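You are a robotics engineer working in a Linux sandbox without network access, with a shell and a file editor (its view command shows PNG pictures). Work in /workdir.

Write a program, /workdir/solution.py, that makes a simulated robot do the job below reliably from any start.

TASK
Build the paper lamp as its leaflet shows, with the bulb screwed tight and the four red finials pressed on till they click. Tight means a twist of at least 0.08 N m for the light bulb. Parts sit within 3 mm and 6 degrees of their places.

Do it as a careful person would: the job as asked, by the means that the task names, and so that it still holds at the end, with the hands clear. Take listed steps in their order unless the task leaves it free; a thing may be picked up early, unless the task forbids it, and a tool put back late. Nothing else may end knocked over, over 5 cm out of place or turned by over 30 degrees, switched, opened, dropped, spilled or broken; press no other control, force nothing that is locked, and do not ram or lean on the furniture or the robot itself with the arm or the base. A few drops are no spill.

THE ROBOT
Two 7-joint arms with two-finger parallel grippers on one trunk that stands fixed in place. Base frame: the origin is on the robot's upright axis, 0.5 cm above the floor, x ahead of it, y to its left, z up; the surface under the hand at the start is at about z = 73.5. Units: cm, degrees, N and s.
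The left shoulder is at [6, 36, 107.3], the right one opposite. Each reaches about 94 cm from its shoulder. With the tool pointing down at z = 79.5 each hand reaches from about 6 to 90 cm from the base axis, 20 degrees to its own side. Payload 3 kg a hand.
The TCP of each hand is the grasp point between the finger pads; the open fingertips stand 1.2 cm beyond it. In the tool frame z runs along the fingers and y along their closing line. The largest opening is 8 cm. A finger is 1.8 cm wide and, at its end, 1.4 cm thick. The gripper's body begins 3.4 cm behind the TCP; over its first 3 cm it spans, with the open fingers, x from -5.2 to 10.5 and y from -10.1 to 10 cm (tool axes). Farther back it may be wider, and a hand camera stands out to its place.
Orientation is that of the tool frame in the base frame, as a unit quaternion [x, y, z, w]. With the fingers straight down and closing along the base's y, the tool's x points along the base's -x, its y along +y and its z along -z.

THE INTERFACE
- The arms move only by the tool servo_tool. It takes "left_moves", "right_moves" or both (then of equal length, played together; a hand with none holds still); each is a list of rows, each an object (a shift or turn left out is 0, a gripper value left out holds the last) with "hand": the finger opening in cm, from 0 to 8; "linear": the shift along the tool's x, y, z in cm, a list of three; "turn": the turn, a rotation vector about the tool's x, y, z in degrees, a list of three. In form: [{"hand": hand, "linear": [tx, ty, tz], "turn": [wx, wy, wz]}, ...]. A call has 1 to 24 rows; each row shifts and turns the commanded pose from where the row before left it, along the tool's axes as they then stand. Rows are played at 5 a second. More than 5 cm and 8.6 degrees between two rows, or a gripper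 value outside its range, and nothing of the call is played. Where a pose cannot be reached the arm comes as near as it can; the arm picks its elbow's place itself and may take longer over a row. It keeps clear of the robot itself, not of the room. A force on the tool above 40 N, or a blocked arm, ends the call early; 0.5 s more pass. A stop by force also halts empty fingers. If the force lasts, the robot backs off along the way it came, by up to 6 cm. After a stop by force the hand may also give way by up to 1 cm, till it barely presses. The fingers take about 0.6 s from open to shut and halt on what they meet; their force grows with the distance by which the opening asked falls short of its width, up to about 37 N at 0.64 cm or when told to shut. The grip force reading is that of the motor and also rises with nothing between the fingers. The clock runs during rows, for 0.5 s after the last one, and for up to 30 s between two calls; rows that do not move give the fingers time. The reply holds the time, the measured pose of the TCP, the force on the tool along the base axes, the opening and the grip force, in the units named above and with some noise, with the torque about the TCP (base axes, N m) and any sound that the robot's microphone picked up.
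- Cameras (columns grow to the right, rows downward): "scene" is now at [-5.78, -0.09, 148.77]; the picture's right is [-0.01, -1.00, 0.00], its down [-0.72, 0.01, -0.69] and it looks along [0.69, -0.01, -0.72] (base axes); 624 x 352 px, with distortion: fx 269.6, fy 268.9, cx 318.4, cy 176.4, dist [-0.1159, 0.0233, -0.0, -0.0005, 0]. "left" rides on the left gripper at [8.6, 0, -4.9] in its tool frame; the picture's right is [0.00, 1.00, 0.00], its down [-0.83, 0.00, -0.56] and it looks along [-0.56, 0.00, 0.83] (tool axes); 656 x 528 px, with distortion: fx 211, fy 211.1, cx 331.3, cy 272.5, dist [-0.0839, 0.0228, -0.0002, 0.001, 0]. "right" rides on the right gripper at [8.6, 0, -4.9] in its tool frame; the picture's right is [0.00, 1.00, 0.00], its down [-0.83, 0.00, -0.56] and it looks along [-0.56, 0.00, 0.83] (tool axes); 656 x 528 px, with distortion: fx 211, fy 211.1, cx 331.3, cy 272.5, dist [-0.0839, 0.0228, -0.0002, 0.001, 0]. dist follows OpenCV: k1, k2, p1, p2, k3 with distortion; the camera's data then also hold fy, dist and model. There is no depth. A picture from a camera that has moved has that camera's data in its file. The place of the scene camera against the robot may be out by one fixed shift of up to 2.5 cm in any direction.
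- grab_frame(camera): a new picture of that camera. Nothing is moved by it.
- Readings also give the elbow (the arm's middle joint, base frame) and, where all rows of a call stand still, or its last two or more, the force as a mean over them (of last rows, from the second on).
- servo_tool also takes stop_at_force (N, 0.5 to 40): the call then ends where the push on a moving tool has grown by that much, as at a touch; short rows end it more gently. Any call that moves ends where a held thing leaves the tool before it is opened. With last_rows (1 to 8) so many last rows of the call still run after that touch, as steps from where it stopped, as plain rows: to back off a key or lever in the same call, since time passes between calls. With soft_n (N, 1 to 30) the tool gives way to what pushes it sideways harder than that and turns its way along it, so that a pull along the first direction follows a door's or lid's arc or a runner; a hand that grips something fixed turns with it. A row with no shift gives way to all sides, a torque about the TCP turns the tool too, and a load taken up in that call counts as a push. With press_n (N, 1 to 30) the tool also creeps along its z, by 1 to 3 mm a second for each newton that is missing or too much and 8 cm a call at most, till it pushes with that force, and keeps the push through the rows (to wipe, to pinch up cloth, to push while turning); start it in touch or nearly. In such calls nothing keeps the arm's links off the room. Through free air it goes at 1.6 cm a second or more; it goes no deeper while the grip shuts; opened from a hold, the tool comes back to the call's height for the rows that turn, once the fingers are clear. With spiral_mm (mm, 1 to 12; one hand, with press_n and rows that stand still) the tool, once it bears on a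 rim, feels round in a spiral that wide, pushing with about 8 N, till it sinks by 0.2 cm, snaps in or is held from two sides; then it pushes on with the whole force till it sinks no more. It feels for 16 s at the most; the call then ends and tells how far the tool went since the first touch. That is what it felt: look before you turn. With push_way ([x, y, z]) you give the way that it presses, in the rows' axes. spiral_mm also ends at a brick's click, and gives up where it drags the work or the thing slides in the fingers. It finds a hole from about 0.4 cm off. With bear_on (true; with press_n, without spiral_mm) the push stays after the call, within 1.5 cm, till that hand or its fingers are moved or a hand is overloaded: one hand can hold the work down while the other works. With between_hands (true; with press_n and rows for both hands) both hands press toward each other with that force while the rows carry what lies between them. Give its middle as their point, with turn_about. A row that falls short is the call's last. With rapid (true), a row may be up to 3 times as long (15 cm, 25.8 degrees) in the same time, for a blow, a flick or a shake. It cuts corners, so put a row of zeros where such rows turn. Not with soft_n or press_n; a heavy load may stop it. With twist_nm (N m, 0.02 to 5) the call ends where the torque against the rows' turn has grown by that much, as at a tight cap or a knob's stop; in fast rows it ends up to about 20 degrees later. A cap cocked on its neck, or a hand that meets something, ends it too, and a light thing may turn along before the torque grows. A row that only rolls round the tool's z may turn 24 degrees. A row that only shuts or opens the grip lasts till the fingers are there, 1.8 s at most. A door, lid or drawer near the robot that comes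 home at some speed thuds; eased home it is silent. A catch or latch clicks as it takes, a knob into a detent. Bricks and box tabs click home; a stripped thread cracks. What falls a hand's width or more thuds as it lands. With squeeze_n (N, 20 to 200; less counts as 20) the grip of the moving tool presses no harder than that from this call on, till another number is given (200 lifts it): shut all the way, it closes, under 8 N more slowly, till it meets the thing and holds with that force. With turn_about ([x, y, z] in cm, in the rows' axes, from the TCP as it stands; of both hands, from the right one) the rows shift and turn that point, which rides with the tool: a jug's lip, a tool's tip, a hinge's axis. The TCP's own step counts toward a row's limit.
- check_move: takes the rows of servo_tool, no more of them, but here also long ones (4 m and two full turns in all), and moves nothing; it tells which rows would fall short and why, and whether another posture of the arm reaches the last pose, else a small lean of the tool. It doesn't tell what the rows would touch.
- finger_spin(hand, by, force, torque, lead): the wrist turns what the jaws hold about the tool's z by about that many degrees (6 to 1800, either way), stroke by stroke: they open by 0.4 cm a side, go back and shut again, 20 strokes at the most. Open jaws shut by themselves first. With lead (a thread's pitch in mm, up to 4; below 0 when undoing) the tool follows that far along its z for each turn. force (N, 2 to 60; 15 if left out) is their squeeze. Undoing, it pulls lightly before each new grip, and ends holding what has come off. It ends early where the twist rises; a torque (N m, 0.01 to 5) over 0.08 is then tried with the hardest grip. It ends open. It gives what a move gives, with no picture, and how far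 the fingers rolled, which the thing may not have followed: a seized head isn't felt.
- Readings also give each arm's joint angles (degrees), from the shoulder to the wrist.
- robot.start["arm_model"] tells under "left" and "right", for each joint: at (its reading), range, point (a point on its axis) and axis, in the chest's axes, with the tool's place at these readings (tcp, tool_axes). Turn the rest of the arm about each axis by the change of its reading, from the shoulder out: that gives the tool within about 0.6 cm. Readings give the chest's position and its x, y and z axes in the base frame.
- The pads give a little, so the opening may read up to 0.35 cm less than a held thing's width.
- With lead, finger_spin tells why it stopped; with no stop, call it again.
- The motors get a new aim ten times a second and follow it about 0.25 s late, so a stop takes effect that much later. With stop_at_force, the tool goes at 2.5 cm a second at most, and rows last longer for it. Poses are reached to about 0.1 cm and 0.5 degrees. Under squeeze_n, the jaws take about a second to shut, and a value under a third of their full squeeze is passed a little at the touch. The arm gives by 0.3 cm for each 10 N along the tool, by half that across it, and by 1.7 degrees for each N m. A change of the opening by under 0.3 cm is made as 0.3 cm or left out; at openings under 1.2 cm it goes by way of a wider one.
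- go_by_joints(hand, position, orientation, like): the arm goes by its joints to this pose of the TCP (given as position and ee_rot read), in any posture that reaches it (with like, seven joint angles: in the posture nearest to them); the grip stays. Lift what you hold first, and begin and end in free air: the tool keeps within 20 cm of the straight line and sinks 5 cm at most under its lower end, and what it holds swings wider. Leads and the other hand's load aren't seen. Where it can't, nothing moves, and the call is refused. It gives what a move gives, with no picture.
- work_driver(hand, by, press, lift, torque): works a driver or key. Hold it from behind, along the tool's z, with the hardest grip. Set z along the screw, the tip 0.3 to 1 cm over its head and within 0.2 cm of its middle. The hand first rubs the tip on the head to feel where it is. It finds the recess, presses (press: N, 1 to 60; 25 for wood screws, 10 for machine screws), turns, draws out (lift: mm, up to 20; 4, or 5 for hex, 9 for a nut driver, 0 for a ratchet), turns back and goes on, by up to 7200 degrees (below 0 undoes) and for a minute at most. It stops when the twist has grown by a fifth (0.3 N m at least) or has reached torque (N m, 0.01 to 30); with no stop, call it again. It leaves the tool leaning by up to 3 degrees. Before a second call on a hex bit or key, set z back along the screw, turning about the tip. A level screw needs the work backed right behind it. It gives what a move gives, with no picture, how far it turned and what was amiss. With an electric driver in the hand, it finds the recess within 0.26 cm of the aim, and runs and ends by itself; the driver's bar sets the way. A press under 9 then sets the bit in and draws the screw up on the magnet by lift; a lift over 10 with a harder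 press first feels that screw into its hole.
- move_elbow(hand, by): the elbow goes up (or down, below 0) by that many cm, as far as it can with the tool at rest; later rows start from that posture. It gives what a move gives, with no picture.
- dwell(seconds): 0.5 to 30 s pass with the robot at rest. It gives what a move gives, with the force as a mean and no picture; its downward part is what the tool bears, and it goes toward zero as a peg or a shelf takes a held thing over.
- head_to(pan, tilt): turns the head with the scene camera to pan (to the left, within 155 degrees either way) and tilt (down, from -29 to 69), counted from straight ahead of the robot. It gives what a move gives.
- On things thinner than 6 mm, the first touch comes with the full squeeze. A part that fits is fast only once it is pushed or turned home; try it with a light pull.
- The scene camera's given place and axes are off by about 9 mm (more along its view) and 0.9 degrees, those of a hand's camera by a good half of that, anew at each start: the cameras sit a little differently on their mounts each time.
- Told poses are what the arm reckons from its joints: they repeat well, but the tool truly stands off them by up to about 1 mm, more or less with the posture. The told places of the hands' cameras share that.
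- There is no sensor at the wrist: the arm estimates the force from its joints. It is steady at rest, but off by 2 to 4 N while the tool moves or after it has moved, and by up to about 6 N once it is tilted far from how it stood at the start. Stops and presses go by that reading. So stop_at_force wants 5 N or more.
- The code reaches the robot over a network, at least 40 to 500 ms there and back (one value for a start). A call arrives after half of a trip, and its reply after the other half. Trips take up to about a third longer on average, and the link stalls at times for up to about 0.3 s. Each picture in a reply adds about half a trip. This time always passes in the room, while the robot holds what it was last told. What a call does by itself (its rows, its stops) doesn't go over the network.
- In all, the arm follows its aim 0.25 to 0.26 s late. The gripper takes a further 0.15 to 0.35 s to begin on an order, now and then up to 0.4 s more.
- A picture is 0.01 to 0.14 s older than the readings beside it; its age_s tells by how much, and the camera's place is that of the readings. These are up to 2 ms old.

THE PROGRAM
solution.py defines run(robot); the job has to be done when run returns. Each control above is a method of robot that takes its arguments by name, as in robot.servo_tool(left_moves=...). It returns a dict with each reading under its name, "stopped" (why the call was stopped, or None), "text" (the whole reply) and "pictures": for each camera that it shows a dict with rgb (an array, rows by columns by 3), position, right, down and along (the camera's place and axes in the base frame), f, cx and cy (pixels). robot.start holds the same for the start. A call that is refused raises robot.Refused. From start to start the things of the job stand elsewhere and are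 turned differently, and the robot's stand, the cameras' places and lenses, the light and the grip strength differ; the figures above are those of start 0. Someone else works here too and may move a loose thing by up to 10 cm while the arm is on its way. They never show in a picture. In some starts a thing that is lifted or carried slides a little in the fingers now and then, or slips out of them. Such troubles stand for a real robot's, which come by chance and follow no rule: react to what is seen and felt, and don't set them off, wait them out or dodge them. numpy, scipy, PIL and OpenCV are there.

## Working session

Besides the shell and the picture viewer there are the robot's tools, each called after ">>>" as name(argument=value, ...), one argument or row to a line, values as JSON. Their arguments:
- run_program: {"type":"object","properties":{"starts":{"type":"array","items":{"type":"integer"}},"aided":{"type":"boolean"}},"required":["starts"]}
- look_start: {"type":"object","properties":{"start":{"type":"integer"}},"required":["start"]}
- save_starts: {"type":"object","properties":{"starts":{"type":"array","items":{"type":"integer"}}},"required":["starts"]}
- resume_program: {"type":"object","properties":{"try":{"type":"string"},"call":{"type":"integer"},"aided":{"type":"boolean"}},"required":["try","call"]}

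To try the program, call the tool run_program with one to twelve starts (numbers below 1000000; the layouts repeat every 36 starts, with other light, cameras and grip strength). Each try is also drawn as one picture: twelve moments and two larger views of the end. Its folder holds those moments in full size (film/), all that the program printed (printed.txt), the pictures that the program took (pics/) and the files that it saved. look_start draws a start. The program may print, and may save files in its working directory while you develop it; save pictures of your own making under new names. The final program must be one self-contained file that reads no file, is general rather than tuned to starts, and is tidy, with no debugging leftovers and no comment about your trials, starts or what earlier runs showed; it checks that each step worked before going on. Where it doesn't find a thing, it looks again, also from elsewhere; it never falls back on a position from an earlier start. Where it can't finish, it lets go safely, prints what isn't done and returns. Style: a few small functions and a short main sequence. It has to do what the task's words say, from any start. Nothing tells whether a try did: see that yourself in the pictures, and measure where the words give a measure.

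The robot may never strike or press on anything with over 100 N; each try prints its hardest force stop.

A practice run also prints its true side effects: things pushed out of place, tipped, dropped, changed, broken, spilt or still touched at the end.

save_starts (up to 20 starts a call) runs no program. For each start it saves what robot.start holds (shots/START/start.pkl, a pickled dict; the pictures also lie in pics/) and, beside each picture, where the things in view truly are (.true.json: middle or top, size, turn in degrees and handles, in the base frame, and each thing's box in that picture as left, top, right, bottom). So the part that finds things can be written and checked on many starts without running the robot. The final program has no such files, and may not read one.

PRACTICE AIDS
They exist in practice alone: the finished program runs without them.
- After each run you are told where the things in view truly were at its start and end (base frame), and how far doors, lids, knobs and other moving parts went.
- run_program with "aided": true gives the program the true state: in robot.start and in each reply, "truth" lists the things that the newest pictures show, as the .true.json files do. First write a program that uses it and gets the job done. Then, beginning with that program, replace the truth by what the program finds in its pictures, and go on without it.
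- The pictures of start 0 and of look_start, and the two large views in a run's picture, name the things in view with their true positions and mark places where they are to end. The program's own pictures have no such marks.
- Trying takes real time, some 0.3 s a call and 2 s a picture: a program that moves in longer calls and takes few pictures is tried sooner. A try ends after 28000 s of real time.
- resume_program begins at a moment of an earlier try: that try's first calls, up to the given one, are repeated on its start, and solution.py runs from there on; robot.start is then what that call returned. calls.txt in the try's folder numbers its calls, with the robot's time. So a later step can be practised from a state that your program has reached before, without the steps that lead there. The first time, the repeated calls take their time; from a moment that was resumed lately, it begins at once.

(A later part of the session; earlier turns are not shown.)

```bash
cd /workdir; cat src/a_model.py src/b_arm.py src/c_plan.py
```

```text
"""Builds the paper lamp on its plinth: bulb, four posts, four panels, top frame, four finials.

Every thing has a known shape and a pose that is fitted to the hand cameras' pictures. The same
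shapes tell which grasps and ways are clear. Poses are 4 x 4 matrices; units are cm and degrees.
"""
import re
from collections import namedtuple
from copy import copy
from functools import cache
from itertools import product

import cv2
import numpy as np
from numpy.linalg import inv, norm
from scipy.spatial import KDTree
from scipy.spatial.transform import Rotation

RANDOM = np.random.default_rng(0)


class Trouble(Exception):
    """A step did not work."""


# ---------------------------------------------------------------- poses

def pose(x=0, y=0, z=0, yaw=0, pitch=0, roll=0):
    T = np.eye(4)
    T[:3, :3] = Rotation.from_euler("ZYX", [yaw, pitch, roll], degrees=True).as_matrix()
    T[:3, 3] = x, y, z
    return T


def apply(T, points):
    return np.asarray(points) @ T[..., :3, :3].swapaxes(-1, -2) + T[..., None, :3, 3]


def raised(T, height):
    T = T.copy()
    T[..., 2, 3] += height
    return T


def between(a, b, share):
    change = inv(a) @ b
    part = pose(*share * change[:3, 3])
    part[:3, :3] = Rotation.from_rotvec(share * turn_of(change), degrees=True).as_matrix()
    return a @ part


def turn_of(T):
    return Rotation.from_matrix(T[:3, :3]).as_rotvec(degrees=True)


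def unit(v):
    return v / (norm(v, axis=-1, keepdims=True) + 1e-12)


def dot(a, b):
    return (a * b).sum(-1)


def across(v, axis):
    """The direction nearest to v that is square to the axis."""
    return unit(v - dot(v, unit(axis))[..., None] * unit(axis))


UP = np.array([0, 0, 1])
DOWN = pose(pitch=180)
QUARTERS = [pose(yaw=a) for a in (0, 90, 180, 270)]


# ---------------------------------------------------------------- shapes

class Shape:
    """Boxes that block and hide; sharp edges (point, direction, weight); round skin (point, normal)."""

    def __init__(self):
        self.boxes, self.edges, self.skin = [], np.zeros((0, 7)), np.zeros((0, 6))

    def solid(self, half_x, half_y, low, high, x=0, y=0):
        self.boxes.append(np.array([[x - half_x, y - half_y, low], [x + half_x, y + half_y, high]]))
        return self

    def line(self, a, b):
        way = np.subtract(b, a)
        steps = np.linspace(0, 1, 2 * int(norm(way) / 0.2) + 3)[1::2, None]
        weight = min(1, 3 / norm(way))
        self.edges = np.r_[self.edges, np.c_[a + steps * way, 0 * steps + [*unit(way), weight]]]

    def outline(self, corners, *levels):
        for a, b in zip(corners, np.roll(corners, 1, 0)):
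            for z in levels:
                self.line([*a, z], [*b, z])
            if len(levels) > 1:
                self.line([*a, levels[0]], [*a, levels[1]])
        return self

    def box(self, half_x, half_y, low, high, x=0, y=0):
        self.outline(rectangle(half_x, half_y, x, y), low, high)
        return self.solid(half_x, half_y, low, high, x, y)

    def turned(self, heights, radii):
        slants = np.arctan2(-np.diff(radii), np.diff(heights))
        knots = np.c_[np.repeat(radii, 2)[1:-1], np.repeat(heights, 2)[1:-1], np.repeat(slants, 2)]
        r, z, slant = np.concatenate([np.linspace(a, b, int(norm(b - a) / 0.08) + 1, endpoint=False)
                                      for a, b in zip(knots, knots[1:])]).T
        out, up = np.cos(slant), np.sin(slant)
        self.skin = np.concatenate([np.c_[x * r, y * r, z, x * out, y * out, up] for x, y in circle(1, count=72)])
        return self

    @property
    def core(self):
        """Points well inside the boxes."""
        return np.array([0.4 * np.array(corner) + 0.6 * box.mean(0) for box in self.boxes for corner in product(*box.T)])

    @cache
    def cloud(self, gap):
        """Points all over the boxes, at most gap apart."""
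        axes = [[np.linspace(a, b, int((b - a) / gap) + 2) for a, b in box.T] for box in self.boxes]
        return np.array([p for box, grid in zip(self.boxes, axes) for p in product(*grid)
                         if (p == box).any()])


def rectangle(half_x, half_y, x=0, y=0):
    return np.array([[1, 1], [-1, 1], [-1, -1], [1, -1]]) * [half_x, half_y] + [x, y]


def circle(radius, x=0, y=0, count=32):
    angles = np.arange(count) * 2 * np.pi / count
    return np.c_[x + radius * np.cos(angles), y + radius * np.sin(angles)]


@cache
def fingers(opening):
    shape = Shape()
    for side in (1, -1):
        shape.solid(0.9, 0.7, -0.6, 1.2, y=side * (opening / 2 + 0.7))
        shape.solid(1.05, 1.3, -3.7, -1.2, y=side * (opening / 2 + 1.3))
    return shape


def kit_shapes():
    board = Shape().box(17, 38, TABLE, 0).box(2.4, 12.4, 0, 1.5, 11.5, 23.7)
    board.box(0.7, 10.95, 0, 1.6, 2.5, -24.9).box(0.7, 10.95, 0, 1.6, 9.5, -24.9)
    board.solid(1.8, 1.8, 0, 1.6, -5, 13.5).outline(circle(1.8, -5, 13.5), 1.6)
    plinth = Shape().box(9, 9, 0, 1.36).box(8.4, 8.4, 1.36, 3.2).solid(1.5, 1.5, 3.2, 5.16)
    plinth.outline(circle(0.87), 5.16).outline(circle(1.62), 5.16)
    frame = Shape().outline(rectangle(7.8, 7.8), 0, 1.4).outline(rectangle(4.6, 4.6), 0, 1.4)
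    for x, y in rectangle(PITCH, PITCH):
        plinth.outline(rectangle(0.735, 0.735, x, y), 3.2)
        frame.outline(circle(0.52, x, y), 1.4)
    for side in (PITCH, -PITCH):
        frame.solid(1.6, 7.8, 0, 1.4, x=side).solid(7.8, 1.6, 0, 1.4, y=side)
    groove = [[1.2, -1.2], [1.2, -0.38], [0.7, -0.38], [0.7, 0.38], [1.2, 0.38]]
    post = Shape().box(0.7, 0.7, 0, 1.4).solid(0.4, 0.4, 16.4, 18.9)
    for half_x, half_y, x, y in [(0.95, 0.95, -0.25, -0.25), (0.41, 0.41, 0.79, 0.79),
                                 (1.2, 0.41, 0, -0.79), (0.41, 1.2, -0.79, 0)]:
        post.solid(half_x, half_y, 1.4, 16.4, x, y)
    post.outline([[-1.2, -1.2], *groove, [1.2, 1.2], *np.flip(groove)], 1.4, 16.4)
    post.turned([16.4, 18.6, 18.9], [0.45, 0.45, 0.27])
    bulb = Shape().solid(0.8, 0.8, 0, 3.2).solid(1.5, 1.5, 3.2, 6.3)
    bulb.turned([0, 0.15, 1.75, 1.85, 2.8, 4, 4.7, 5.5, 6.23, 6.58],
                [0, 0.7, 0.75, 0.85, 1.12, 1.75, 1.84, 1.72, 1.17, 0])
    finial = Shape().solid(1, 1, 0, 2.4)
    finial.turned([0, 0.03, 1.35, 1.7, 2, 2.25, 2.4, 2.5], [0.9, 1.05, 1.09, 1, 0.83, 0.58, 0.3, 0])
    leaflet = Shape().outline(rectangle(14.85, 21, x=14.85), 0)
    for x in np.arange(1.5, 30, 3):
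        leaflet.solid(1.6, 21.5, -1, 0, x=x)
    return dict(board=board, plinth=plinth, frame=frame, post=post, bulb=bulb, finial=finial,
                panel=Shape().box(5.45, 0.3, 0, 14.9), leaflet=leaflet,
                wall=Shape().solid(70, 5, 0, 100, y=WALL + 5))


def grasps(holds, yaws, leans=range(-60, 61, 10), backs=(0,)):
    """Tool poses in a part's frame: each hold, turned round the part, leaning and drawn back."""
    turned = [pose(yaw=yaw) @ hold for hold, yaw in product(holds, yaws)]
    leaning = [pose(pitch=lean) @ pose(z=back) @ DOWN for lean, back in product(leans, backs)]
    return [a @ b for a, b in product(turned, leaning)]


TABLE = -0.9    # the table's top, from the board's top
WALL = 59       # the wall on the left, from the board's middle
PITCH = 6.2     # from the lamp's middle to a post's, along either side
SHAPES = kit_shapes()
HAND = (Shape().solid(2.3, 10.4, -7, -3.6).solid(3.2, 10.4, -11, -7).solid(1.1, 1.7, -8, -4.4, x=-4.1)
        .solid(4.5, 9, -20, -11.5))
HAND_POINTS = np.r_[HAND.cloud(2), Shape().solid(1.8, 2.2, -9, -4.1, x=9.3).cloud(2)]
ROUND, SQUARE = range(0, 360, 15), range(0, 360, 90)

GRASPS = dict(
    bulb=grasps([pose(z=4.75, roll=a) for a in range(-40, 41, 20)], ROUND, range(-100, 101, 10), [0.3])
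    + grasps([pose(z=3.3, roll=77)], ROUND, ROUND, [0.3]),
    post=grasps([pose(z=15.7)], SQUARE) + grasps([pose(z=15.1)], SQUARE, range(-90, 91, 10), [0.8])
    + grasps([pose(z=z) for z in (5, 9, 13)], SQUARE, (60, 90, 120), [0.7]),
    panel=grasps([pose(x, 0, z) for x in (0, -2, 2, -4.4, 4.4) for z in (14.1, 14.8)], (0, 180)),
    frame=grasps([pose(0, y, z) for y in (PITCH, -PITCH) for z in (1.4, 1.7)], SQUARE),
    finial=grasps([pose(x, 0, 1.45) for x in (0, -0.5, 0.5)], range(0, 360, 10), range(-60, 61, 5), (0, 0.85)))
PRESSES = grasps([pose()], ROUND, range(-45, 46, 15), [1.2])    # with the fingertips on a spot

# The parts in the leaflet's order. A part's origin is the end that goes in first, over `depth` cm.
# Each seat lists its equivalent poses on the plinth; `lying` is how the part lies on the board.
Kind = namedtuple("Kind", "width squeeze middle depth lying seats")
KINDS = dict(
    bulb=Kind(3.6, 20, 4.75, 0.8, pose(z=1.83, pitch=76.5) @ pose(z=-4.75),
              [[pose(z=4.45, yaw=a) for a in ROUND[::2]]]),
    post=Kind(2.4, 200, 8.9, 1.4, pose(-8.9, 0, 1.2, pitch=90),
              [[q @ pose(-PITCH, -PITCH, 1.8)] for q in QUARTERS]),
    panel=Kind(0.58, 200, 7.45, 15, pose(7.45, 0, 0.3, -90, 0, 90),
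               [[q @ pose(0, PITCH, 3.2, a) for a in (0, 180)] for q in QUARTERS]),
    frame=Kind(3.2, 200, 0.7, 2.5, pose(), [[raised(q, 18.2) for q in QUARTERS]]),
    finial=Kind(2.1, 200, 1.2, 0.9, pose(),
                [[q @ pose(PITCH, PITCH, 19.8, a) for a in ROUND[::2]] for q in QUARTERS]))
RACKS = dict(post=[pose(11.5, 14.4 + 6.2 * i, 0.1) for i in range(4)],
             panel=[pose(6, -16.5 - 5.6 * i) for i in range(4)])


class Thing:
    """A shape, or a place for one, that rides on a base: the board, the plinth, a hand or none."""

    def __init__(self, name, local, base=None):
        self.name, self.shape, self.kind = name, SHAPES[name], KINDS.get(name)
        self.local, self.base = local, base
        self.lost = self.unsure = self.done = False

    @property
    def T(self):
        return self.base.T @ self.local if self.base else self.local

    @property
    def middle(self):
        return self.T[:3, 3] + self.T[:3, 2] * (self.kind.middle if self.kind else 0)

    @property
    def upright(self):
        return self.T[2, 2] > 0.97

    @property
    def held(self):
        return isinstance(self.base, Arm)

    @property
    def seated(self):
        return bool(self.base) and self.base.name == "plinth"

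    def width(self, grasp):
        """How wide it is between the jaws; only the bulb is ever taken end to end."""
        return np.where(abs(grasp[..., 2, 1]) > 0.9, 6.5, self.kind.width)

    def put(self, T, base=None):
        self.local, self.base = inv(base.T) @ T if base else T, base

    def pivot(self):
        """The frame in which its pose is corrected: the hand's, or a level one at its foot or middle."""
        if self.held:
            return self.base.T
        x, y, _ = self.T[:3, 1]
        return pose(*self.T[:3, 3] if self.upright else self.middle, np.degrees(np.arctan2(-x, y)))


class World:
    """The arms, and the things as they were last seen."""

    def __init__(self, robot):
        reading, self.sounds, self.mishaps = dict(robot.start), set(), 0
        self.arms = [Arm(robot, reading, self.sounds, name, side) for name, side in (("left", 1), ("right", -1))]
        self.board, self.plinth = Thing("board", pose(60, 0, 75)), Thing("plinth", pose(60, 0, 75))
        self.things = [self.board, Thing("wall", pose(), self.board)]
        self.things += [Thing(name, T, self.board) for name in RACKS for T in RACKS[name]]

    def named(self, name):
        return [thing for thing in self.things if thing.name == name]

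    def on_board(self, T):
        return (inv(self.board.T) @ T)[..., :3, 3]


# ---------------------------------------------------------------- arms

UPPER_ARM, FOREARM = 32.7, 39.3
UNDERARM = np.array([(*point, side) for side in np.linspace(-5.5, 12.5, 7)
                     for point in [*circle(5.2, count=12)[4:8], *product(range(0, 30, 3), [5.2])]])
Limb = namedtuple("Limb", "wrist elbow inward span bend")    # inward: from the tool's axis to the wrist


class Arm:
    def __init__(self, robot, reading, sounds, name, side):
        self.robot, self.reading, self.sounds, self.name, self.side = robot, reading, sounds, name, side
        self.shoulder = np.array([6, 36 * side, 107.3])
        self.load, self.opening, self.parked = None, self.width, False
        self.aim, self.readings = self.T, 1
        self.told_mount = inv(self.T) @ camera_pose(reading["pictures"][name])
        self.mount = self.told_mount

    @property
    def T(self):
        T = pose(*self.reading[self.name + "_position"])
        T[:3, :3] = Rotation.from_quat(self.reading[self.name + "_ee_rot"]).as_matrix()
        return T

    @property
    def width(self):
        return self.reading[self.name + "_grip_width"]

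    def limb(self, position, axis):
        """How the arm stands, with its elbow upright, for a tool's position and pointing axis."""
        hub, bend = position - 20.7 * axis, 1
        back = self.shoulder - hub + 20 * UP
        for _ in range(3):
            inward = across(back, axis)
            wrist = hub + 8.8 * inward
            out = wrist - self.shoulder
            span = norm(out, axis=-1, keepdims=True)
            along = ((span ** 2 + UPPER_ARM ** 2 - FOREARM ** 2) / (2 * span)).clip(-UPPER_ARM, UPPER_ARM)
            elbow = self.shoulder + along * unit(out) + np.sqrt(UPPER_ARM ** 2 - along ** 2) * across(UP, out)
            over = across(UP + unit(out * [1, 1, 0]), elbow - wrist)
            back, bend = unit(elbow - wrist) + 0.2 * over, np.minimum(bend, -dot(axis, over))
        return Limb(wrist, elbow, inward, span[..., 0], bend)

    def posture(self, T):
        """Position, pointing axis and last joint's angle: what changes evenly in a move."""
        inward = self.limb(T[..., :3, 3], T[..., :3, 2]).inward
        roll = self.side * np.degrees(np.arctan2(dot(inward, T[..., :3, 1]), dot(inward, T[..., :3, 0])))
        return np.concatenate([T[..., :3, 3], T[..., :3, 2], ((roll + 225) % 360 - 225)[..., None]], -1)

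    def tool(self, posture):
        position, axis = posture[..., :3], unit(posture[..., 3:6])
        inward, roll = self.limb(position, axis).inward, np.radians(self.side * posture[..., 6:])
        x = np.cos(roll) * inward - np.sin(roll) * np.cross(axis, inward)
        T = np.tile(np.eye(4), (*x.shape[:-1], 1, 1))
        T[..., :3, :] = np.stack([x, np.cross(axis, x), axis, position], -1)
        return T

    def strain(self, T):
        """Grows to 1 where the arm is stretched or folded, its wrist straight or its last joint at an end."""
        limb, roll = self.limb(T[..., :3, 3], T[..., :3, 2]), self.posture(T)[..., 6]
        return np.max([(abs(limb.span - 50) - 11.5) / 10, (0.62 - limb.bend) / 0.2, (abs(roll + 45) - 102) / 60], 0)

    def forearm(self, T):
        """Points under the wrist and the forearm, and points round the elbow."""
        wrist, elbow, inward, _, _ = self.limb(T[..., :3, 3], T[..., :3, 2])
        back, hinge = unit(elbow - 8 * UP - wrist), np.cross(T[..., :3, 2], inward)
        under = UNDERARM @ np.stack([back, unit(np.cross(back, hinge)), -self.side * hinge], -2)
        return wrist[..., None, :] + under, elbow[..., None, :] + np.c_[circle(10.5, count=12), [0] * 12]
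< truncated lines 345-404 >
...on.from_matrix(T[:3, :3]).as_quat()
        return View(self, picture)


def camera_pose(picture):
    T = np.eye(4)
    T[:3] = np.transpose([picture[key] for key in ("right", "down", "along", "position")])
    return T


# ---------------------------------------------------------------- planning

CLEAR, HEADROOM = 1.6, 0.8    # room kept beside and under a travelling hand
PLAY = 0.9                    # how much wider than a part the fingers open
READY = pose(z=-2.8)          # where the fingers come from, and go back to
AWKWARD = 3                   # the extra effort that it is worth moving a part to avoid
OVERLAP = 20                  # how far a hand may go into the other's half of the board


class Relief:
    """The heights of all things but one, to tell where a hand has room."""
    CELL, CORNER, SIZE = 0.2, np.array([0, -90]), np.array([650, 900])

    def __init__(self, world, without=None):
        self.heights = np.full(self.SIZE, world.board.T[2, 3] + TABLE, np.float32)
        self.widened = {}
        boxes = [apply(thing.T, list(product(*box.T)))
                 for thing in world.things if thing is not without for box in thing.shape.boxes]
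        for corners in sorted(boxes, key=lambda c: c[:, 2].max()):
            hull = cv2.convexHull(np.stack(self.cells(corners)[::-1], 1))
            cv2.fillConvexPoly(self.heights, hull, corners[:, 2].max())

    def cells(self, points):
        return tuple(np.clip((points[..., i] - self.CORNER[i]) / self.CELL + 0.5, 0, self.SIZE[i] - 1)
                     .astype(np.int32) for i in (0, 1))

    def depth(self, points, margin):
        """How far a set of points has to rise to clear everything within margin of it."""
        size = 2 * round(margin / self.CELL) + 1
        if size not in self.widened:
            disc = cv2.getStructuringElement(cv2.MORPH_ELLIPSE, (size, size))
            self.widened[size] = cv2.dilate(self.heights, disc)
        return (self.widened[size][self.cells(points)] - points[..., 2]).max(-1)

    def rise(self, arm, T, tips, margin):
        """The same for tool poses T: for the tips (fingers and load), the hand and the forearm."""
        forearm, elbow = arm.forearm(T)
        return np.max([self.depth(apply(T, tips), margin), self.depth(apply(T, HAND_POINTS), 0.2 + 1.1 * margin),
                       self.depth(forearm, 1.2 + 1.5 * margin) + 0.6, self.depth(elbow, CLEAR)], 0)

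    def above(self, arm, T, tips, least=0, margin=CLEAR):
        """The tool poses straight over T from which it is safe to travel."""
        return raised(T, np.maximum(self.rise(arm, T, tips, margin) + HEADROOM + 0.05, least))


def route(world, arm, goal):
    """Tool poses from here to straight over the goal, round whatever is in the way."""
    relief, tips = Relief(world, arm.load), arm.tips()
    first, last = (arm.posture(relief.above(arm, T, tips)) for T in (arm.T, goal))
    tries = [np.array([first, last])]
    for size in np.linspace(2, 30, 400):
        vias = np.array([first, last])
        vias += RANDOM.uniform(0, 1, (2, 1)) ** 3 * (vias[::-1] - vias)
        vias[:, :3] += size * RANDOM.uniform([-1, -0.6, -0.2], [0.2, 0.6, 1], (2, 3))
        vias[:, 3:6] = unit(vias[:, 3:6] - size / 5 * RANDOM.uniform(0, 1, (2, 1)) ** 3 * UP)
        tries.append(np.array([first, *vias, last]))
    rows = lambda path: abs(np.diff(path, axis=0) / [4, 4, 4, 0.14, 0.14, 0.14, 8]).max(1)
    for path in sorted(tries, key=lambda path: rows(path).sum() + len(path)):
        legs = [arm.tool(np.linspace(a, b, 4 * int(n) + 5))
                for a, b, n in zip(path, path[1:], rows(path))]
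        if all((arm.strain(leg[1:]) < 1).all() and (relief.rise(arm, leg, tips, CLEAR) < -HEADROOM).all()
               for leg in legs):
            return [legs[0][0]] + [T for leg in legs for T in leg[4::4]]
    raise Trouble(f"the {arm.name} hand has no clear way")


def follow(arm, poses):
    if arm.move(*poses)["stopped"] or not np.allclose(arm.T, poses[-1], atol=[0.06] * 3 + [1.2]):
        raise Trouble(f"the {arm.name} hand was stopped on its way")


def easy_pose(world, arm, T):
    """A pose like T that the arm reaches with ease, clear of the trunk and of all things."""
    postures = np.tile(arm.posture(T), (500, 1))
    postures[:, :2] += np.linspace(0, 40, 500)[:, None] * unit(RANDOM.normal(size=(500, 2)))
    postures[:, 6] = postures[:, 6].clip(-185, 95)
    poses = Relief(world, arm.load).above(arm, arm.tool(postures), arm.tips())
    easy = (arm.strain(poses) < 0.8) & (apply(poses, [[0, 0, -20]])[:, 0, 0] > 32)
    easy &= arm.side * world.on_board(poses)[:, 1] > -OVERLAP
    if not easy.any():
        raise Trouble(f"the {arm.name} hand has no room there")
    return poses[easy.argmax()]


def straighten(arm):
    """Sets the elbow upright, as the plans have it, where it has drifted aside."""
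    position, axis = arm.aim[:3, 3], arm.aim[:3, 2]
    wrist, elbow, inward, _, _ = arm.limb(position, axis)
    if norm(elbow - arm.reading[arm.name + "_elbow"]) > 1.2:
        level, hinge = unit(np.cross(UP, wrist - arm.shoulder)), np.cross(axis, inward)
        swing, twist = arm.side * np.degrees(np.arctan2(
            [level[0], np.cross(level, hinge) @ unit(elbow - wrist)], [level[1], level @ hinge]))
        _, lift, _, fold, _, bend, _ = arm.reading[arm.name + "_joint angles"]
        arm.call("go_by_joints", hand=arm.name, position=position.tolist(),
                 orientation=Rotation.from_matrix(arm.aim[:3, :3]).as_quat().tolist(),
                 like=[swing, lift, 0, fold, twist, bend, arm.posture(arm.aim)[6]])


def go(world, arm, goal):
    poses = route(world, arm, goal)
    for stretch in np.array_split(poses, len(poses) // 8 + 1):
        follow(arm, stretch)
        straighten(arm)


def park(world, arm):
    """Takes a hand to its end of the board."""
    go(world, arm, easy_pose(world, arm, world.board.T @ pose(-2, 42 * arm.side, 32, 90 * arm.side) @ DOWN))
    arm.parked = True


def travel(world, arm, goal):
    """Takes the hand to the clear place over the goal, with the other hand out of its way."""
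    for other in world.arms:
        if other is not arm and not other.parked:
            park(world, other)
    arm.parked = False
    go(world, arm, goal)


def overlook(world, arm, T):
    travel(world, arm, easy_pose(world, arm, T @ DOWN))
    return arm.look()


def efforts(world, part, places, grasps):
    """How awkward it is to hold the part, by arm, place and grasp; infinite where it cannot be."""
    relief, body, shut = Relief(world, part), part.shape.cloud(1.5), fingers(0.01).cloud(1)
    opened = shut + np.sign(shut) * [0, 0.5, 0] * (part.width(grasps) + PLAY)[:, None, None]
    costs = np.full((2, len(places), len(grasps)), np.inf)
    for (a, arm), (p, place) in product(enumerate(world.arms), enumerate(places)):
        T = place.T @ grasps
        some = np.flatnonzero((T[:, 2, 2] < -0.45) & (abs(T[:, 2, 1]) < 0.45) & (arm.strain(T) < 1)
                              & (arm.side * world.on_board(place.T)[1] > -OVERLAP))
        some = some[relief.rise(arm, T[some], opened[some], 0) < -0.1]
        T, ready, tips = T[some], T[some] @ READY, opened[some]
        lift = relief.depth(apply(place.T, body), CLEAR) + HEADROOM
        strain = np.maximum(arm.strain(relief.above(arm, T, tips, lift)), arm.strain(relief.above(arm, ready, tips)))
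        cost = 6 * (1 + T[:, 2, 2]) + 4 * abs(T[:, 2, 1]) + 2 * strain.clip(0) ** 4
        cost += sum(1.5 * (relief.rise(arm, T, tips, margin) > -0.1) for margin in (0.2, 0.4, 0.8))
        costs[a, p, some] = np.where((relief.rise(arm, ready, tips, 0) < 0) & (strain < 0.96), cost, np.inf)
    whim = RANDOM.uniform(0, world.mishaps / 3, len(grasps))    # after a mishap, other grasps get a chance
    return costs + 0.3 * abs(grasps[:, :3, 3]).sum(1) + 8 * grasps[:, 2, 1] ** 2 + whim


def easiest(world, part, holds):
    """The hand and the hold that come at a standing part with the most ease."""
    holds = np.array(holds)
    costs = efforts(world, part, [part], holds)[:, 0]
    costs += [abs(arm.posture(part.T @ holds)[:, 6] + 45) / 200 + arm.parked for arm in world.arms]
    if np.isinf(costs.min()):
        raise Trouble(f"no hand can get over the {part.name}")
    a, h = np.unravel_index(costs.argmin(), costs.shape)
    return world.arms[a], holds[h]


def usable_grasps(part):
    """The grasps that keep the part off the gripper's body, after the one that it is held in."""
    grasps = np.array(GRASPS[part.name])
    inside = apply(inv(grasps), part.shape.cloud(0.8))
    hits = np.any([((inside > low) & (inside < high)).all(2).any(1) for low, high in HAND.boxes], 0)
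    return np.array([inv(part.local)] * part.held + list(grasps[~hits]))


def vacant(world, place, part):
    return all(norm(thing.middle - place.middle) > 1.8 for thing in world.named(part.name) if thing is not part)


def seats(world, part):
    """The free seats for a part, the farthest first; each is a list of equivalent places."""
    places = [[Thing(part.name, T, world.plinth) for T in seat] for seat in part.kind.seats]
    return sorted((seat for seat in places if vacant(world, seat[0], part)), key=lambda seat: -seat[0].T[0, 3])


def holders(world, part):
    """The free holes and slots that hold a post or a panel upright, whichever way round."""
    if part.name not in RACKS:
        return []
    poses = [(T, world.board) for T in RACKS[part.name]] + [(seat[0], world.plinth) for seat in part.kind.seats]
    turns = QUARTERS if part.name == "post" else QUARTERS[::2]
    places = [Thing(part.name, T @ turn, base) for (T, base), turn in product(poses, turns)]
    return [place for place in places if vacant(world, place, part)]


def open_places(world, part, room, count):
    """Some places on the board where the part can lie with room all round."""
    relief, poses = Relief(world, part), []
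    for yaw, turn in product(ROUND, QUARTERS):
        T = np.tile(pose(yaw=yaw) @ part.kind.lying @ turn, (1000, 1, 1))
        T[:, :2, 3] += RANDOM.uniform([-14, -35], [14, 35], (1000, 2))
        under = apply(T, part.shape.cloud(2)) * [1, 1, 0]
        free = relief.depth(apply(world.board.T, under), room) < 0.1
        poses += list(T[free & (abs(under) <= [16.5, 38, 0]).all((1, 2))])
    return [Thing(part.name, T, world.board) for T in RANDOM.permutation(poses)[:count]]


def rests(world, part):
    """Places where the part can be put down, to be taken up in another way or by the other hand."""
    return holders(world, part) + (open_places(world, part, 2, 70) if part.name != "panel" else [])


Step = namedtuple("Step", "arm part grasp place")


def first_step(world, part, goals, stops):
    """The first step of the easiest way to one of the goals, direct or by the stops, if there is any."""
    places, grasps = [part] + stops + goals, usable_grasps(part)
    first = grasps[:1] if part.held else grasps[efforts(world, part, [part], grasps).min((0, 1)) < np.inf]
    if not len(first):
        return None
    grasps = grasps if stops else first
    costs = efforts(world, part, places, grasps)
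    if part.held:
        costs[:, 0] = np.inf
        costs[world.arms.index(part.base), 0, 0] = 0
    hops = np.array([(costs[:, [i]] + costs).min((0, 2)) for i in range(1 + len(stops))]) + 8
    hops += [5 * (not place.upright) for place in places]
    togo = np.array([0 if place in goals else np.inf for place in places])
    for _ in range(2):
        togo[1:len(hops)] = (hops[1:] + togo).min(1)
    p = np.argmin(hops[0] + togo)
    a, g = np.unravel_index(np.argmin(costs[:, 0] + costs[:, p]), costs[:, 0].shape)
    return Step(world.arms[a], part, grasps[g], places[p]) if p else None


def seating_step(world, parts):
    """The next step in filling the farthest free seat. A part that is seated only moves to a farther one."""
    parts = sorted(parts, key=lambda part: (part.seated, norm((part.middle - world.plinth.middle)[:2])))
    for rank, relay, part in product(range(4), (False, True), parts):
        for seat in seats(world, part)[rank:rank + 1]:
            if not part.seated or (seat[0].T[0, 3] > part.T[0, 3] + 0.01 and not relay):
                if step := first_step(world, part, seat, rests(world, part) if relay else []):
                    return step


def rescue_step(world):
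    """Moves a finial that the finished lamp would shut in, as soon as a hand can get at it."""
    later = copy(world)
    later.things = [thing for thing in world.things if not thing.kind or thing.name == "finial"]
    later.things += [Thing(name, seat[0], world.plinth) for name in KINDS for seat in KINDS[name].seats]
    for part in world.named("finial"):
        effort = lambda when, places: efforts(when, part, places, np.array(GRASPS["finial"])).min((0, 2))
        if not part.seated and effort(later, [part]) > effort(world, [part]) + AWKWARD:
            places = open_places(world, part, 3, 50)
            places = [place for place, cost in zip(places, effort(later, places)) if cost < AWKWARD / 2]
            if step := first_step(world, part, places, []):
                return step


def clearing_step(world, part):
    """Lays down the post that is most in the way to a part."""
    distance = lambda thing: norm(apply(thing.T, thing.shape.cloud(2)) - part.middle, axis=1).min()
    for post in sorted(world.named("post"), key=distance):
        if post is not part and post.upright and not post.seated and distance(post) < 20:
            places = [place for place in open_places(world, post, 1.2, 2000) if distance(place) > 6]
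            if step := first_step(world, post, places, []):
                return step


def sliding_step(world, part):
    """A straight, free way for a lying part to where it is easiest to grip, and a press that draws it there."""
    relief, body, ways = Relief(world, part), part.shape.cloud(1), []
    body = body - (body - part.kind.middle * UP).clip(-0.4, 0.4)
    for shift in np.concatenate([circle(length, count=72) for length in (4, 8, 13)]):
        way = np.array([pose(*share * shift) @ part.T for share in np.linspace(0, 1, 13)])
        if relief.depth(apply(way, body), 0).max() < 0 and world.on_board(pose(*shift) @ pose(*part.middle))[0] > -14:
            ways.append([Thing(part.name, T) for T in way[::2]])
    spots = part.middle + np.outer((-6, 0, 6) if part.name in RACKS else 0, part.T[:3, 2])
    presses = np.concatenate([inv(part.T) @ pose(*spot + UP * part.kind.width / 2) @ PRESSES for spot in spots])
    grips = efforts(world, part, [way[-1] for way in ways], usable_grasps(part)).min((0, 2))
    for i in np.argsort(grips.clip(0, 50) + RANDOM.uniform(size=len(ways))):
        costs = efforts(world, part, ways[i], presses).max(1)
        if costs.min() < np.inf:
            a, p = np.unravel_index(costs.argmin(), costs.shape)
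            return Step(world.arms[a], part, presses[p], ways[i][-1])
```

```bash
cd /workdir; sed -n 60,136p src/b_arm.py; cat src/e_find.py
```

```text
        return np.max([(abs(limb.span - 50) - 11.5) / 10, (0.62 - limb.bend) / 0.2, (abs(roll + 45) - 102) / 60], 0)

    def forearm(self, T):
        """Points under the wrist and the forearm, and points round the elbow."""
        wrist, elbow, inward, _, _ = self.limb(T[..., :3, 3], T[..., :3, 2])
        back, hinge = unit(elbow - 8 * UP - wrist), np.cross(T[..., :3, 2], inward)
        under = UNDERARM @ np.stack([back, unit(np.cross(back, hinge)), -self.side * hinge], -2)
        return wrist[..., None, :] + under, elbow[..., None, :] + np.c_[circle(10.5, count=12), [0] * 12]

    def tips(self):
        """Points on the fingers and on what they hold, in the tool's frame."""
        points = fingers(self.opening).cloud(1)
        return np.r_[points, apply(self.load.local, self.load.shape.cloud(1.5))] if self.load else points

    def call(self, control, **arguments):
        """Rows go on from the commanded pose; this keeps track of it, averaging over the readings."""
        try:
            reply = getattr(self.robot, control)(**arguments)
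        except self.robot.Refused as refusal:
            self.aim = self.T
            raise Trouble(f"the {self.name} arm refuses: {refusal}") from None
        self.reading.update(reply)
        self.sounds.update(re.findall(r"\w+", str(reply.get("heard", ""))))
        miss = inv(self.aim) @ self.T
        followed = not reply["stopped"] and norm(miss[:3, 3]) < 0.3 and norm(turn_of(miss)) < 1.2
        self.readings = min(self.readings + 1, 5) if followed and control == "servo_tool" else 1
        self.aim = between(self.aim, self.T, 1 / self.readings)
        self.check_load()
        return reply

    def check_load(self):
        part = self.load
        if part and abs(self.width - self.opening) > 0.1 + 0.25 * self.opening ** 0.5:
            part.put(part.T)
            part.lost, self.load = True, None
            self.grip(max(self.opening, self.width) + PLAY)
            raise Trouble(f"the {part.name} is not in the {self.name} hand")

    def play(self, poses, **options):
        """One row for each pose."""
        for start in range(0, len(poses), 24):
            rows = []
            for T in poses[start:start + 24]:
                change, self.aim = inv(self.aim) @ T, T
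                rows.append(dict(linear=change[:3, 3].tolist(), turn=turn_of(change).tolist()))
            reply = self.call("servo_tool", **{self.name + "_moves": rows}, **options)
            if reply["stopped"] or not np.allclose(self.aim, T, atol=[0.005] * 3 + [0.2]):
                break
        return reply

    def move(self, *poses, step=4.6, **options):
        """Goes straight from pose to pose, in rows of at most step cm."""
        path = []
        for a, b in zip((self.aim, *poses), poses):
            count = int(max(norm((b - a)[:3, 3]) / step, norm(turn_of(inv(a) @ b)) / 8.2)) + 1
            path += [between(a, b, (i + 1) / count) for i in range(count)]
        return self.play(path + path[-1:], **options)

    def grip(self, opening, squeeze=200):
        self.call("servo_tool", **{self.name + "_moves": [dict(hand=float(min(opening, 8)))]}, squeeze_n=squeeze)
        self.opening = self.width

    def look(self):
        """A new view. Its camera pose also tells the tool's pose, more finely than the readings."""
        picture = self.robot.grab_frame(camera=self.name)["pictures"][self.name]
        T = camera_pose(picture) @ inv(self.told_mount)
        self.reading[self.name + "_position"] = T[:3, 3]
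        self.reading[self.name + "_ee_rot"] = Rotation.from_matrix(T[:3, :3]).as_quat()
        return View(self, picture)


def camera_pose(picture):
    T = np.eye(4)
    T[:3] = np.transpose([picture[key] for key in ("right", "down", "along", "position")])
    return T


# ---------------------------------------------------------------- finding

SEEN, FOUND = 0.33, 0.52    # the least match of a thing that is where expected, and of one that was lost

# How far x, y, z, yaw, pitch and roll may be off: at first sight, when seen before, and in the hand.
ROUGH = dict(plinth=(1, 1, 0.3, 4, 0, 0), frame=(1, 1, 0.1, 4, 0, 0), bulb=(0.6, 0.6, 0.4, 12, 6, 0),
             finial=(0.4, 0.4, 0.2, 0, 0, 0), post=(0.15, 0.15, 0.05, 2, 0, 0),
             panel=(0.3, 0.1, 0.05, 1, 0, 2), board=(1, 1, 0.8, 1.5, 0, 0))
CLOSE = dict(ROUGH, plinth=(0.3, 0.3, 0.02, 2, 0, 0), frame=(0.3, 0.3, 0.02, 2, 0, 0),
             bulb=(0.3, 0.3, 0.03, 6, 1, 0), finial=(0.3, 0.3, 0.02, 0, 0, 0),
             board=(0.2, 0.2, 0.02, 0.3, 0, 0))
HELD = dict(bulb=(0.015, 0.03, 0.015, 0.3, 0.5, 0.3), post=(0.1, 0.05, 0.3, 0.3, 2, 0.5),
            panel=(0.05, 0.03, 0.3, 0.3, 2, 0.5), frame=(0.3, 0.1, 0.2, 1.5, 3, 2),
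            finial=(0.015, 0.03, 0.015, 0, 0.3, 0.3))
SLID = dict(dict.fromkeys(HELD, (0.4, 0.05, 0.6, 1, 4, 1)), bulb=(0.2, 0.03, 0.05, 0, 0, 0),
            finial=(0.2, 0.03, 0.05, 0, 0, 0))
FALLEN = dict(dict.fromkeys(HELD, (0.4, 0.4, 0.3, 6, 6, 6)), finial=(0.4, 0.4, 0.3, 12, 0, 0))
MOUNT = (0.4, 0.4, 0.6, 0.5, 0.5, 0.5)    # the same for a camera on its hand


def locate(world, thing, views):
    """Tells how well the views show the thing: where it was, in a holder, or on the work surface."""
    guesses = [thing.T] + sightings(world, thing, views, ROUND if thing.name != "finial" else [0])
    if thing is world.plinth:
        guesses += [T @ pose(yaw=a) for T in guesses[1:2] for a in range(-30, 60, 15)]
    guesses += [place.T for place in holders(world, thing)]
    return best_match(world, thing, guesses, views, ROUGH[thing.name])


def locate_fallen(world, part, views):
    """The same for a part that may also have fallen anyhow."""
    plain, T = locate(world, part, views), part.T
    found, turns = tumbles(world, part, views[-4:]), product((0, 30, 60), (0, 180))
    if part.name == "finial":    # too small to lean on anything: it stands, or lies on its side
        found, turns = [pose(*T[:3, 3]) for T in found[:4]], [(0, 0), *product(ROUND[::2], [90])]
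    guesses = [T @ pose(0, 0, 0, *turn) @ pose(z=-part.kind.middle) for T, turn in product(found, turns)]
    fallen = best_match(world, part, [T] + guesses, views, FALLEN[part.name])
    if fallen < plain + 0.05:
        part.put(T)
    if part.name in ("panel", "frame") and part.T[2, 2] < 0:    # these are alike either way up
        part.put(part.T @ pose(z=2 * part.kind.middle, pitch=180))
    if part.name == "post":
        face_grooves(world, part, views)
    return max(plain, fallen)


def search(world, thing):
    """Looks for a thing from all sides of ever more places, beginning where it was last."""
    last, views = thing.T, []
    x, y, _ = world.on_board(pose(*thing.middle))
    for x, y in [(x, y)] + sorted(product((-8, 12), (-32, 0, 32)), key=lambda spot: np.hypot(spot[0] - x, spot[1] - y)):
        arm = max(world.arms, key=lambda arm: arm.side * y - 10 * arm.parked)
        views += [overlook(world, arm, world.board.T @ pose(x, y, 18, yaw * arm.side)) for yaw in (-90, 0, 90, 180)]
        thing.put(last)
        if (locate_fallen if thing.kind else locate)(world, thing, views) > FOUND - 0.005 * len(views):
            thing.lost = False
            return
    thing.put(last)
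    raise Trouble(f"a {thing.name} is nowhere to be seen")


def find_board(world):
    """Looks down with both hands till the board shows, and makes their cameras agree on it."""
    for x in (50, 62, 42):
        views = []
        for arm in world.arms:
            follow(arm, [raised(arm.T, 112 - arm.T[2, 3]), pose(x, 20 * arm.side, 112) @ DOWN])
            views.append(arm.look())
        for T in sightings(world, world.board, views, range(-40, 41, 2))[:1]:
            world.board.put(T)
            fit(world, world.board, views, ROUGH["board"])
            if min(fit(world, world.board, [view], (0,) * 6, MOUNT) for view in views) > SEEN:
                return views
    raise Trouble("the work board is nowhere to be seen")


def calibrate(world, arm):
    """Looks at the plinth from all sides, which shows how the camera sits on the hand."""
    for _ in range(3):
        (x, y, z), s = world.plinth.T[:3, 3], arm.side
        tour = [world.board.T @ pose(2, 25 * s, 27), pose(x - 6, y + 14 * s, z + 22, roll=-30 * s),
                pose(x - 4, y + 3 * s, z + 23, 90 * s), pose(x - 14, y + 2 * s, z + 19, pitch=-20),
                pose(x - 2, y + 5 * s, z + 24, -90 * s), pose(x - 8, y + 3 * s, z + 22, 180, 25),
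                world.board.T @ pose(12, 30 * s, 26, 180)]
        views = [overlook(world, arm, T) for T in tour]
        if any(fit(world, world.plinth, views, (0.5, 0.5, 0.5, 1, 0, 0), MOUNT) > FOUND for _ in range(4)):
            return views
        arm.mount = arm.told_mount
        locate(world, world.plinth, views)
    raise Trouble("the plinth is nowhere to be seen")


def face_grooves(world, post, views):
    """Turns a post's pose so that its grooves lie where the views show dark stripes and notches."""
    marks = [(1.2, z) for z in range(4, 16, 2)] + [(0.88, 16.4), (0.98, 16.4)]
    marks = np.array([[(x, y, z) for x, z in marks] for y in (0, -0.8, 0.8)])
    darkness = np.zeros(4)
    for (face, turn), view in product(enumerate(QUARTERS), views):
        x, y, z = sight = ((inv(post.T @ turn) @ view.T)[:3, 3] - marks[0]).T
        points = apply(post.T @ turn, marks)
        seen = view.sees(points[0], world.things) & np.where(marks[0, :, 2] < 16, x > 1.2 * abs(y), z > 4)
        light = np.log(view.colours(points) + 3).mean(2)
        darkness[face] += (light[1:].min(0) - light[0] - 0.2).clip(-0.2, 0.3) @ (seen / norm(sight, axis=0) ** 3)
    post.put(post.T @ QUARTERS[np.argmax(darkness + np.roll(darkness, -1))], post.base)
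    post.unsure = not post.upright    # a lying post shows too few of its faces


def survey(world):
    """Finds the board, the plinth, the leaflet and all parts."""
    board, views = world.board, find_board(world)
    leaflet = Thing("leaflet", pose())
    guesses = [board.T @ pose(21, y, TABLE, pitch=-63) for y in range(-10, 11, 5)]
    best_match(world, leaflet, guesses, views, (2, 2.5, 0, 6, 0, 0))
    world.things.append(leaflet)
    locate(world, world.plinth, views)
    world.things.append(world.plinth)
    views = [view for arm in reversed(world.arms) for view in calibrate(world, arm)]
    fit(world, board, views, (0.5, 0.5, 0.5, 1, 0, 0))
    fit(world, leaflet, views, (0.7, 0.7, 0.5, 1, 0, 0))
    for part in world.named("post") + world.named("panel"):
        fit(world, part, views, ROUGH[part.name])
        if part.name == "post":
            face_grooves(world, part, views)
    for name in ["frame", "bulb"] + 4 * ["finial"]:
        part = Thing(name, board.T)
        if locate(world, part, views) < SEEN:
            search(world, part)
        world.things.append(part)
```

```bash
cd /workdir; cat src/f_handle.py
```

```text
# ---------------------------------------------------------------- handling

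def refit(world, thing, views, spread, focus=None):
    """Corrects a thing's pose, unless the views show that it is not there; tells which."""
    before = thing.local
    there = fit(world, thing, views, spread, focus=focus, hidden=0.7) > SEEN
    if not there:
        thing.local = before
    return there


def confirm(world, thing, views):
    """Measures a thing anew. If it is gone or has moved much, the step has to be planned again."""
    before = thing.middle
    thing.lost = not refit(world, thing, views, CLOSE[thing.name])
    if thing.lost or norm(thing.middle - before) > 0.8:
        raise Trouble(f"the {thing.name} is not where it was")


def sits_fast(world, arm, views):
    """Measures what a hand holds, which is alike in all its views; tells if it has not slid."""
    views = [copy(view) for view in views]
    for view in views:
        view.tool = arm.T
    part = arm.load
    usual, T = fit(world, part, views, HELD[part.name], hidden=0.7), part.T
    swings = range(-48, 49, 8) if len(part.shape.edges) else [0]    # a round part does not show its turn
    slid = [arm.T @ pose(z=z, pitch=angle) @ part.local for z, angle in product((0, 1), swings)]
    if usual < 0.55 and best_match(world, part, slid, views, SLID[part.name]) > max(usual + 0.15, SEEN):
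        return False
    part.put(T, arm)
    return True


def reach(world, arm, part, grasp, opening):
    """Brings the fingers to a part, looking at it on the way."""
    arm.grip(opening)
    travel(world, arm, part.T @ grasp @ READY)
    confirm(world, part, [arm.look()])
    follow(arm, [part.T @ grasp @ READY])
    confirm(world, part, [arm.look()])
    T = part.T @ grasp
    if arm.move(T @ READY, T, step=0.4, stop_at_force=7)["stopped"]:
        withdraw(world, arm)
        raise Trouble(f"the fingers met something by the {part.name}")


def withdraw(world, arm):
    follow(arm, [arm.aim @ READY, Relief(world).above(arm, arm.aim @ READY, arm.tips())])


def seize(arm, part, grasp):
    arm.grip(0, part.kind.squeeze)
    miss = inv(arm.T) @ part.T @ grasp    # the jaws centre the part, but only across themselves
    part.put(arm.T @ pose(miss[0, 3], 0, miss[2, 3], pitch=turn_of(miss)[1]) @ inv(grasp), arm)
    arm.load, arm.opening, part.done = part, float(part.width(grasp)), False
    arm.check_load()


def pick(world, arm, part, grasp):
    reach(world, arm, part, grasp, part.width(grasp) + PLAY)
    seize(arm, part, grasp)
    follow(arm, [Relief(world, part).above(arm, arm.aim, arm.tips(), 2)])


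def take_aim(world, arm, place, depth, views):
    """Measures the held part and the way into its place, from both sides and from straight above."""
    relief, T = Relief(world, arm.load), raised(place.T @ inv(arm.load.local), depth + 3)
    for side in (3, -3, 0):
        spot = relief.above(arm, T @ pose(y=side), arm.tips())
        if not side or arm.strain(spot) < 0.96:
            go(world, arm, spot)
            views.append(arm.look())
    sits_fast(world, arm, views)
    confirm(world, place.base, views)
    refit(world, place.base, views, (0.1, 0.1, 0.05, 0.3, 0, 0), focus=raised(place.T, depth)[:3, 3])


def insert(world, arm, place):
    """Lowers the held part into its place, each time a little aside if it meets a rim; tells if it is in."""
    part = arm.load
    depth = part.kind.depth if place.seated else 1.6
    gap = lambda: part.T[2, 3] - place.T[2, 3]
    views = [arm.look()]
    sits_fast(world, arm, views)
    travel(world, arm, place.T @ inv(part.local))
    for attempt in range(12):
        take_aim(world, arm, place, depth, [] if attempt else views)
        nudge = pose(yaw=137.5 * attempt)[:3, 0] * 0.11 * attempt ** 0.5
        T = pose(*nudge) @ place.T @ inv(part.local)
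        follow(arm, [raised(T, depth + 2), raised(T, depth + 0.6)])
        for height, step, force in (depth - 0.5, 0.1, 5), (0.3, 0.4, 8), (-0.3, 0.1, 6):
            if arm.move(raised(T, height), step=step, stop_at_force=force)["stopped"] or gap() > height + 0.3:
                break
        if part.name == "bulb" and place.seated and 0.38 < gap() < 1.1:    # it is short enough to feel its way
            arm.play([arm.aim] * 3, press_n=8, spiral_mm=4, push_way=(-arm.aim[2, :3]).tolist())
        if gap() < min(0.65, 0.62 * depth) and sits_fast(world, arm, [arm.look()]):
            return True
        follow(arm, [raised(T, depth + 1)])
    return False


def release(world, arm, place):
    part, arm.load = arm.load, None
    arm.grip(arm.width + PLAY)
    part.put(place.T)
    withdraw(world, arm)
    part.lost = not refit(world, part, [arm.look()], CLOSE[part.name]) or part.unsure


def put_down(world, arm):
    """Frees a hand: puts its part in a safe place, or else sets it down where it is."""
    part = arm.load
    step = first_step(world, part, [place for place in rests(world, part) if not place.seated], [])
    if step and insert(world, arm, step.place):
        return release(world, arm, step.place)
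    arm.move(raised(arm.aim, -30), step=0.4, stop_at_force=6)
    release(world, arm, part)


def transfer(world, step):
    arm, part, grasp, place = step
    world.sounds.clear()
    if not part.held:
        pick(world, arm, part, grasp)
    if not insert(world, arm, place):
        put_down(world, arm)
        raise Trouble(f"the {part.name} does not go in")
    release(world, arm, place)


def slide(world, step):
    """Draws a lying part to its place under the shut fingers."""
    arm, part, press, place = step
    reach(world, arm, part, inv(part.T) @ raised(part.T @ press, 1.5), 0)
    if arm.move(raised(arm.aim, -3.5), step=0.2, stop_at_force=5)["stopped"]:
        arm.move(place.T @ inv(part.T) @ arm.aim, step=0.7, press_n=6, push_way=(-arm.aim[2, :3]).tolist())
        part.put(place.T)
    withdraw(world, arm)


def screw_tight(world, bulb):
    """Takes the bulb from straight above and turns it till it resists."""
    arm, hold = easiest(world, bulb, grasps([pose(z=4.75)], ROUND, [0]))
    reach(world, arm, bulb, hold, bulb.kind.width + PLAY)
    for _ in range(5):
        if stop := arm.call("finger_spin", hand=arm.name, by=720, force=15, torque=0.13, lead=2.8)["stopped"]:
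            break
    arm.grip(bulb.kind.width + PLAY)
    withdraw(world, arm)
    if "torque" not in str(stop):
        raise Trouble("the bulb does not get tight")
    bulb.local = pose(z=3.7)
    world.plinth.lost = not refit(world, world.plinth, [arm.look()], CLOSE["plinth"])


def press_home(world, finial):
    """Presses a finial down with the shut fingers, ever harder, till it has clicked."""
    arm, hold = easiest(world, finial, grasps([pose(z=1.4)], ROUND, (-15, 0, 15), [3.1]))
    reach(world, arm, finial, hold, 0)
    start = arm.aim
    for force in (15, 25, 34):
        arm.move(raised(start, -4.5), step=0.19, stop_at_force=force)
        follow(arm, [start])
        if world.sounds & {"snap", "click"}:
            settle(world, finial)
            finial.local = raised(finial.local, -0.2)
            return withdraw(world, arm)
    finial.lost = True
    raise Trouble("a finial does not click")


# ---------------------------------------------------------------- the job

FASTEN = dict(bulb=screw_tight, finial=press_home)


def settle(world, part):
    """Tells whether a part stands in a seat; if so, it rides on the plinth from now on."""
    for place in sum(seats(world, part), []):
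        miss = inv(place.T) @ part.T
        if not part.held and norm(miss[:3, 3]) < 0.8 and norm(turn_of(miss) / [8, 8, 20]) < 1:
            part.put(place.T, world.plinth)
    return part.seated


def advance(world, parts):
    """Takes one step toward having these parts built in."""
    for thing in world.things:
        if thing.lost:
            search(world, thing)
    for part in parts:
        if settle(world, part):
            if part.name in FASTEN:
                FASTEN[part.name](world, part)
            part.done, world.mishaps = True, 0
            return
    for arm in world.arms:
        if arm.load:
            step = arm.load in parts and seating_step(world, [arm.load])
            return transfer(world, step) if step else put_down(world, arm)
    movable = [part for part in world.named(parts[0].name) if part in parts or part.name in RACKS]
    step = (rescue_step(world) or seating_step(world, [part for part in parts if not part.upright])
            or seating_step(world, [part for part in movable if part.upright]) or clearing_step(world, parts[0]))
    if step:
        return transfer(world, step)
    if step := sliding_step(world, parts[0]):
        slide(world, step)
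    parts[0].lost = True
    raise Trouble(f"no hand can bring a {parts[0].name} to its seat")


def install(world, name):
    """Builds in all parts of a kind; after a mishap it looks and plans anew."""
    for _ in range(50):
        parts = [part for part in world.named(name) if not part.done]
        if not parts:
            return
        try:
            advance(world, parts)
        except Trouble as trouble:
            world.mishaps += 1
            if world.mishaps > 8:
                raise
            print(f"Trying again: {trouble}.")
    raise Trouble(f"a {name} takes too many steps")


def clear_hands(world):
    for arm in world.arms:
        try:
            if arm.load:
                put_down(world, arm)
            park(world, arm)
        except Trouble as trouble:
            print(f"The {arm.name} hand is not clear: {trouble}.")


def run(robot):
    world, to_do = World(robot), list(KINDS)
    try:
        survey(world)
        for name in KINDS:
            install(world, name)
            to_do.remove(name)
        print("The lamp is built.")
    except Trouble as trouble:
        print(f"Stopping: {trouble}. Not done: {', '.join(to_do)}.")
    clear_hands(world)
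```

>>> resume_program(
  try="031_start110",
  call=580,
  aided=true,
)

```text
start 110: the program ran to its end; ended at 2393 s after 739 calls; force stops 3, the hardest at 48 N; side effects: none; picture: runs/035_start110/film.png
truly, at the start (base frame, cm): lamp plinth middle [60.6, -8.9, 78.5], turned -97.0 degrees; grooved post middle [71.9, 23.0, 85.4], turned -97.0 degrees; grooved post middle [71.2, 16.9, 85.4], turned -7.0 degrees; grooved post middle [70.5, 10.7, 85.4], turned -7.0 degrees; grooved post middle [69.8, 4.5, 85.4], turned -97.0 degrees; paper panel middle [60.7, -25.8, 83.3], turned 173.0 degrees; paper panel middle [60.0, -31.3, 83.3], turned 173.0 degrees; paper panel middle [59.4, -36.9, 83.3], turned 173.0 degrees; paper panel middle [58.7, -42.4, 83.3], turned 173.0 degrees; top frame middle [52.9, 25.8, 76.5], turned -2.0 degrees; light bulb middle [40.4, -8.2, 77.3], turned 28.0 degrees; red finial middle [42.9, -19.3, 77.1], turned 94.0 degrees; red finial middle [37.2, -33.2, 77.1], turned -43.0 degrees; red finial middle [48.2, -31.9, 77.1], turned 128.0 degrees; blue work board middle [56.7, -8.4, 76.2], turned -97.0 degrees
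truly, at the end (base frame, cm): lamp plinth middle [60.6, -8.9, 78.5], turned -97.0 degrees; grooved post middle [54.1, -2.3, 80.3], turned -153.0 degrees; grooved post middle [66.1, -15.8, 87.1], turned 83.0 degrees; grooved post middle [53.8, -14.3, 87.1], turned -9.0 degrees; grooved post middle [67.5, -3.4, 87.1], turned 173.0 degrees; paper panel middle [66.9, -9.6, 86.6], turned -97.0 degrees; paper panel middle [61.4, -2.7, 86.6], turned 173.0 degrees; paper panel middle [60.0, -15.0, 86.6], turned 174.0 degrees; paper panel middle [47.8, -48.6, 75.9], turned 171.0 degrees; top frame middle [52.9, 25.7, 76.5], turned -2.0 degrees; light bulb middle [60.6, -8.9, 82.8], turned -69.0 degrees; red finial middle [42.9, -19.3, 77.1], turned 94.0 degrees; red finial middle [37.2, -33.2, 77.1], turned -43.0 degrees; red finial middle [48.2, -31.9, 77.1], turned 128.0 degrees; red finial middle [66.9, -38.2, 77.1], turned 73.0 degrees; folded yellow t-shirt middle [49.9, -71.3, 78.0], turned -90.0 degrees
solution.py:1286: UserWarning: Gimbal lock detected. Setting third angle to zero since it is not possible to uniquely determine all angles.
  return transfer(world, step)
Trying again: the panel is not in the right hand.
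Trying again: the panel does not go in.
Trying again: the panel is not in the right hand.
Trying again: no hand can bring a panel to its seat.
Trying again: no hand can bring a panel to its seat.
Trying again: no hand can bring a panel to its seat.
Trying again: no hand can bring a panel to its seat.
Trying again: no hand can bring a panel to its seat.
Stopping: no hand can bring a panel to its seat. Not done: panel, frame, finial.
END calls 1319 clock 2393 cpu 165
```

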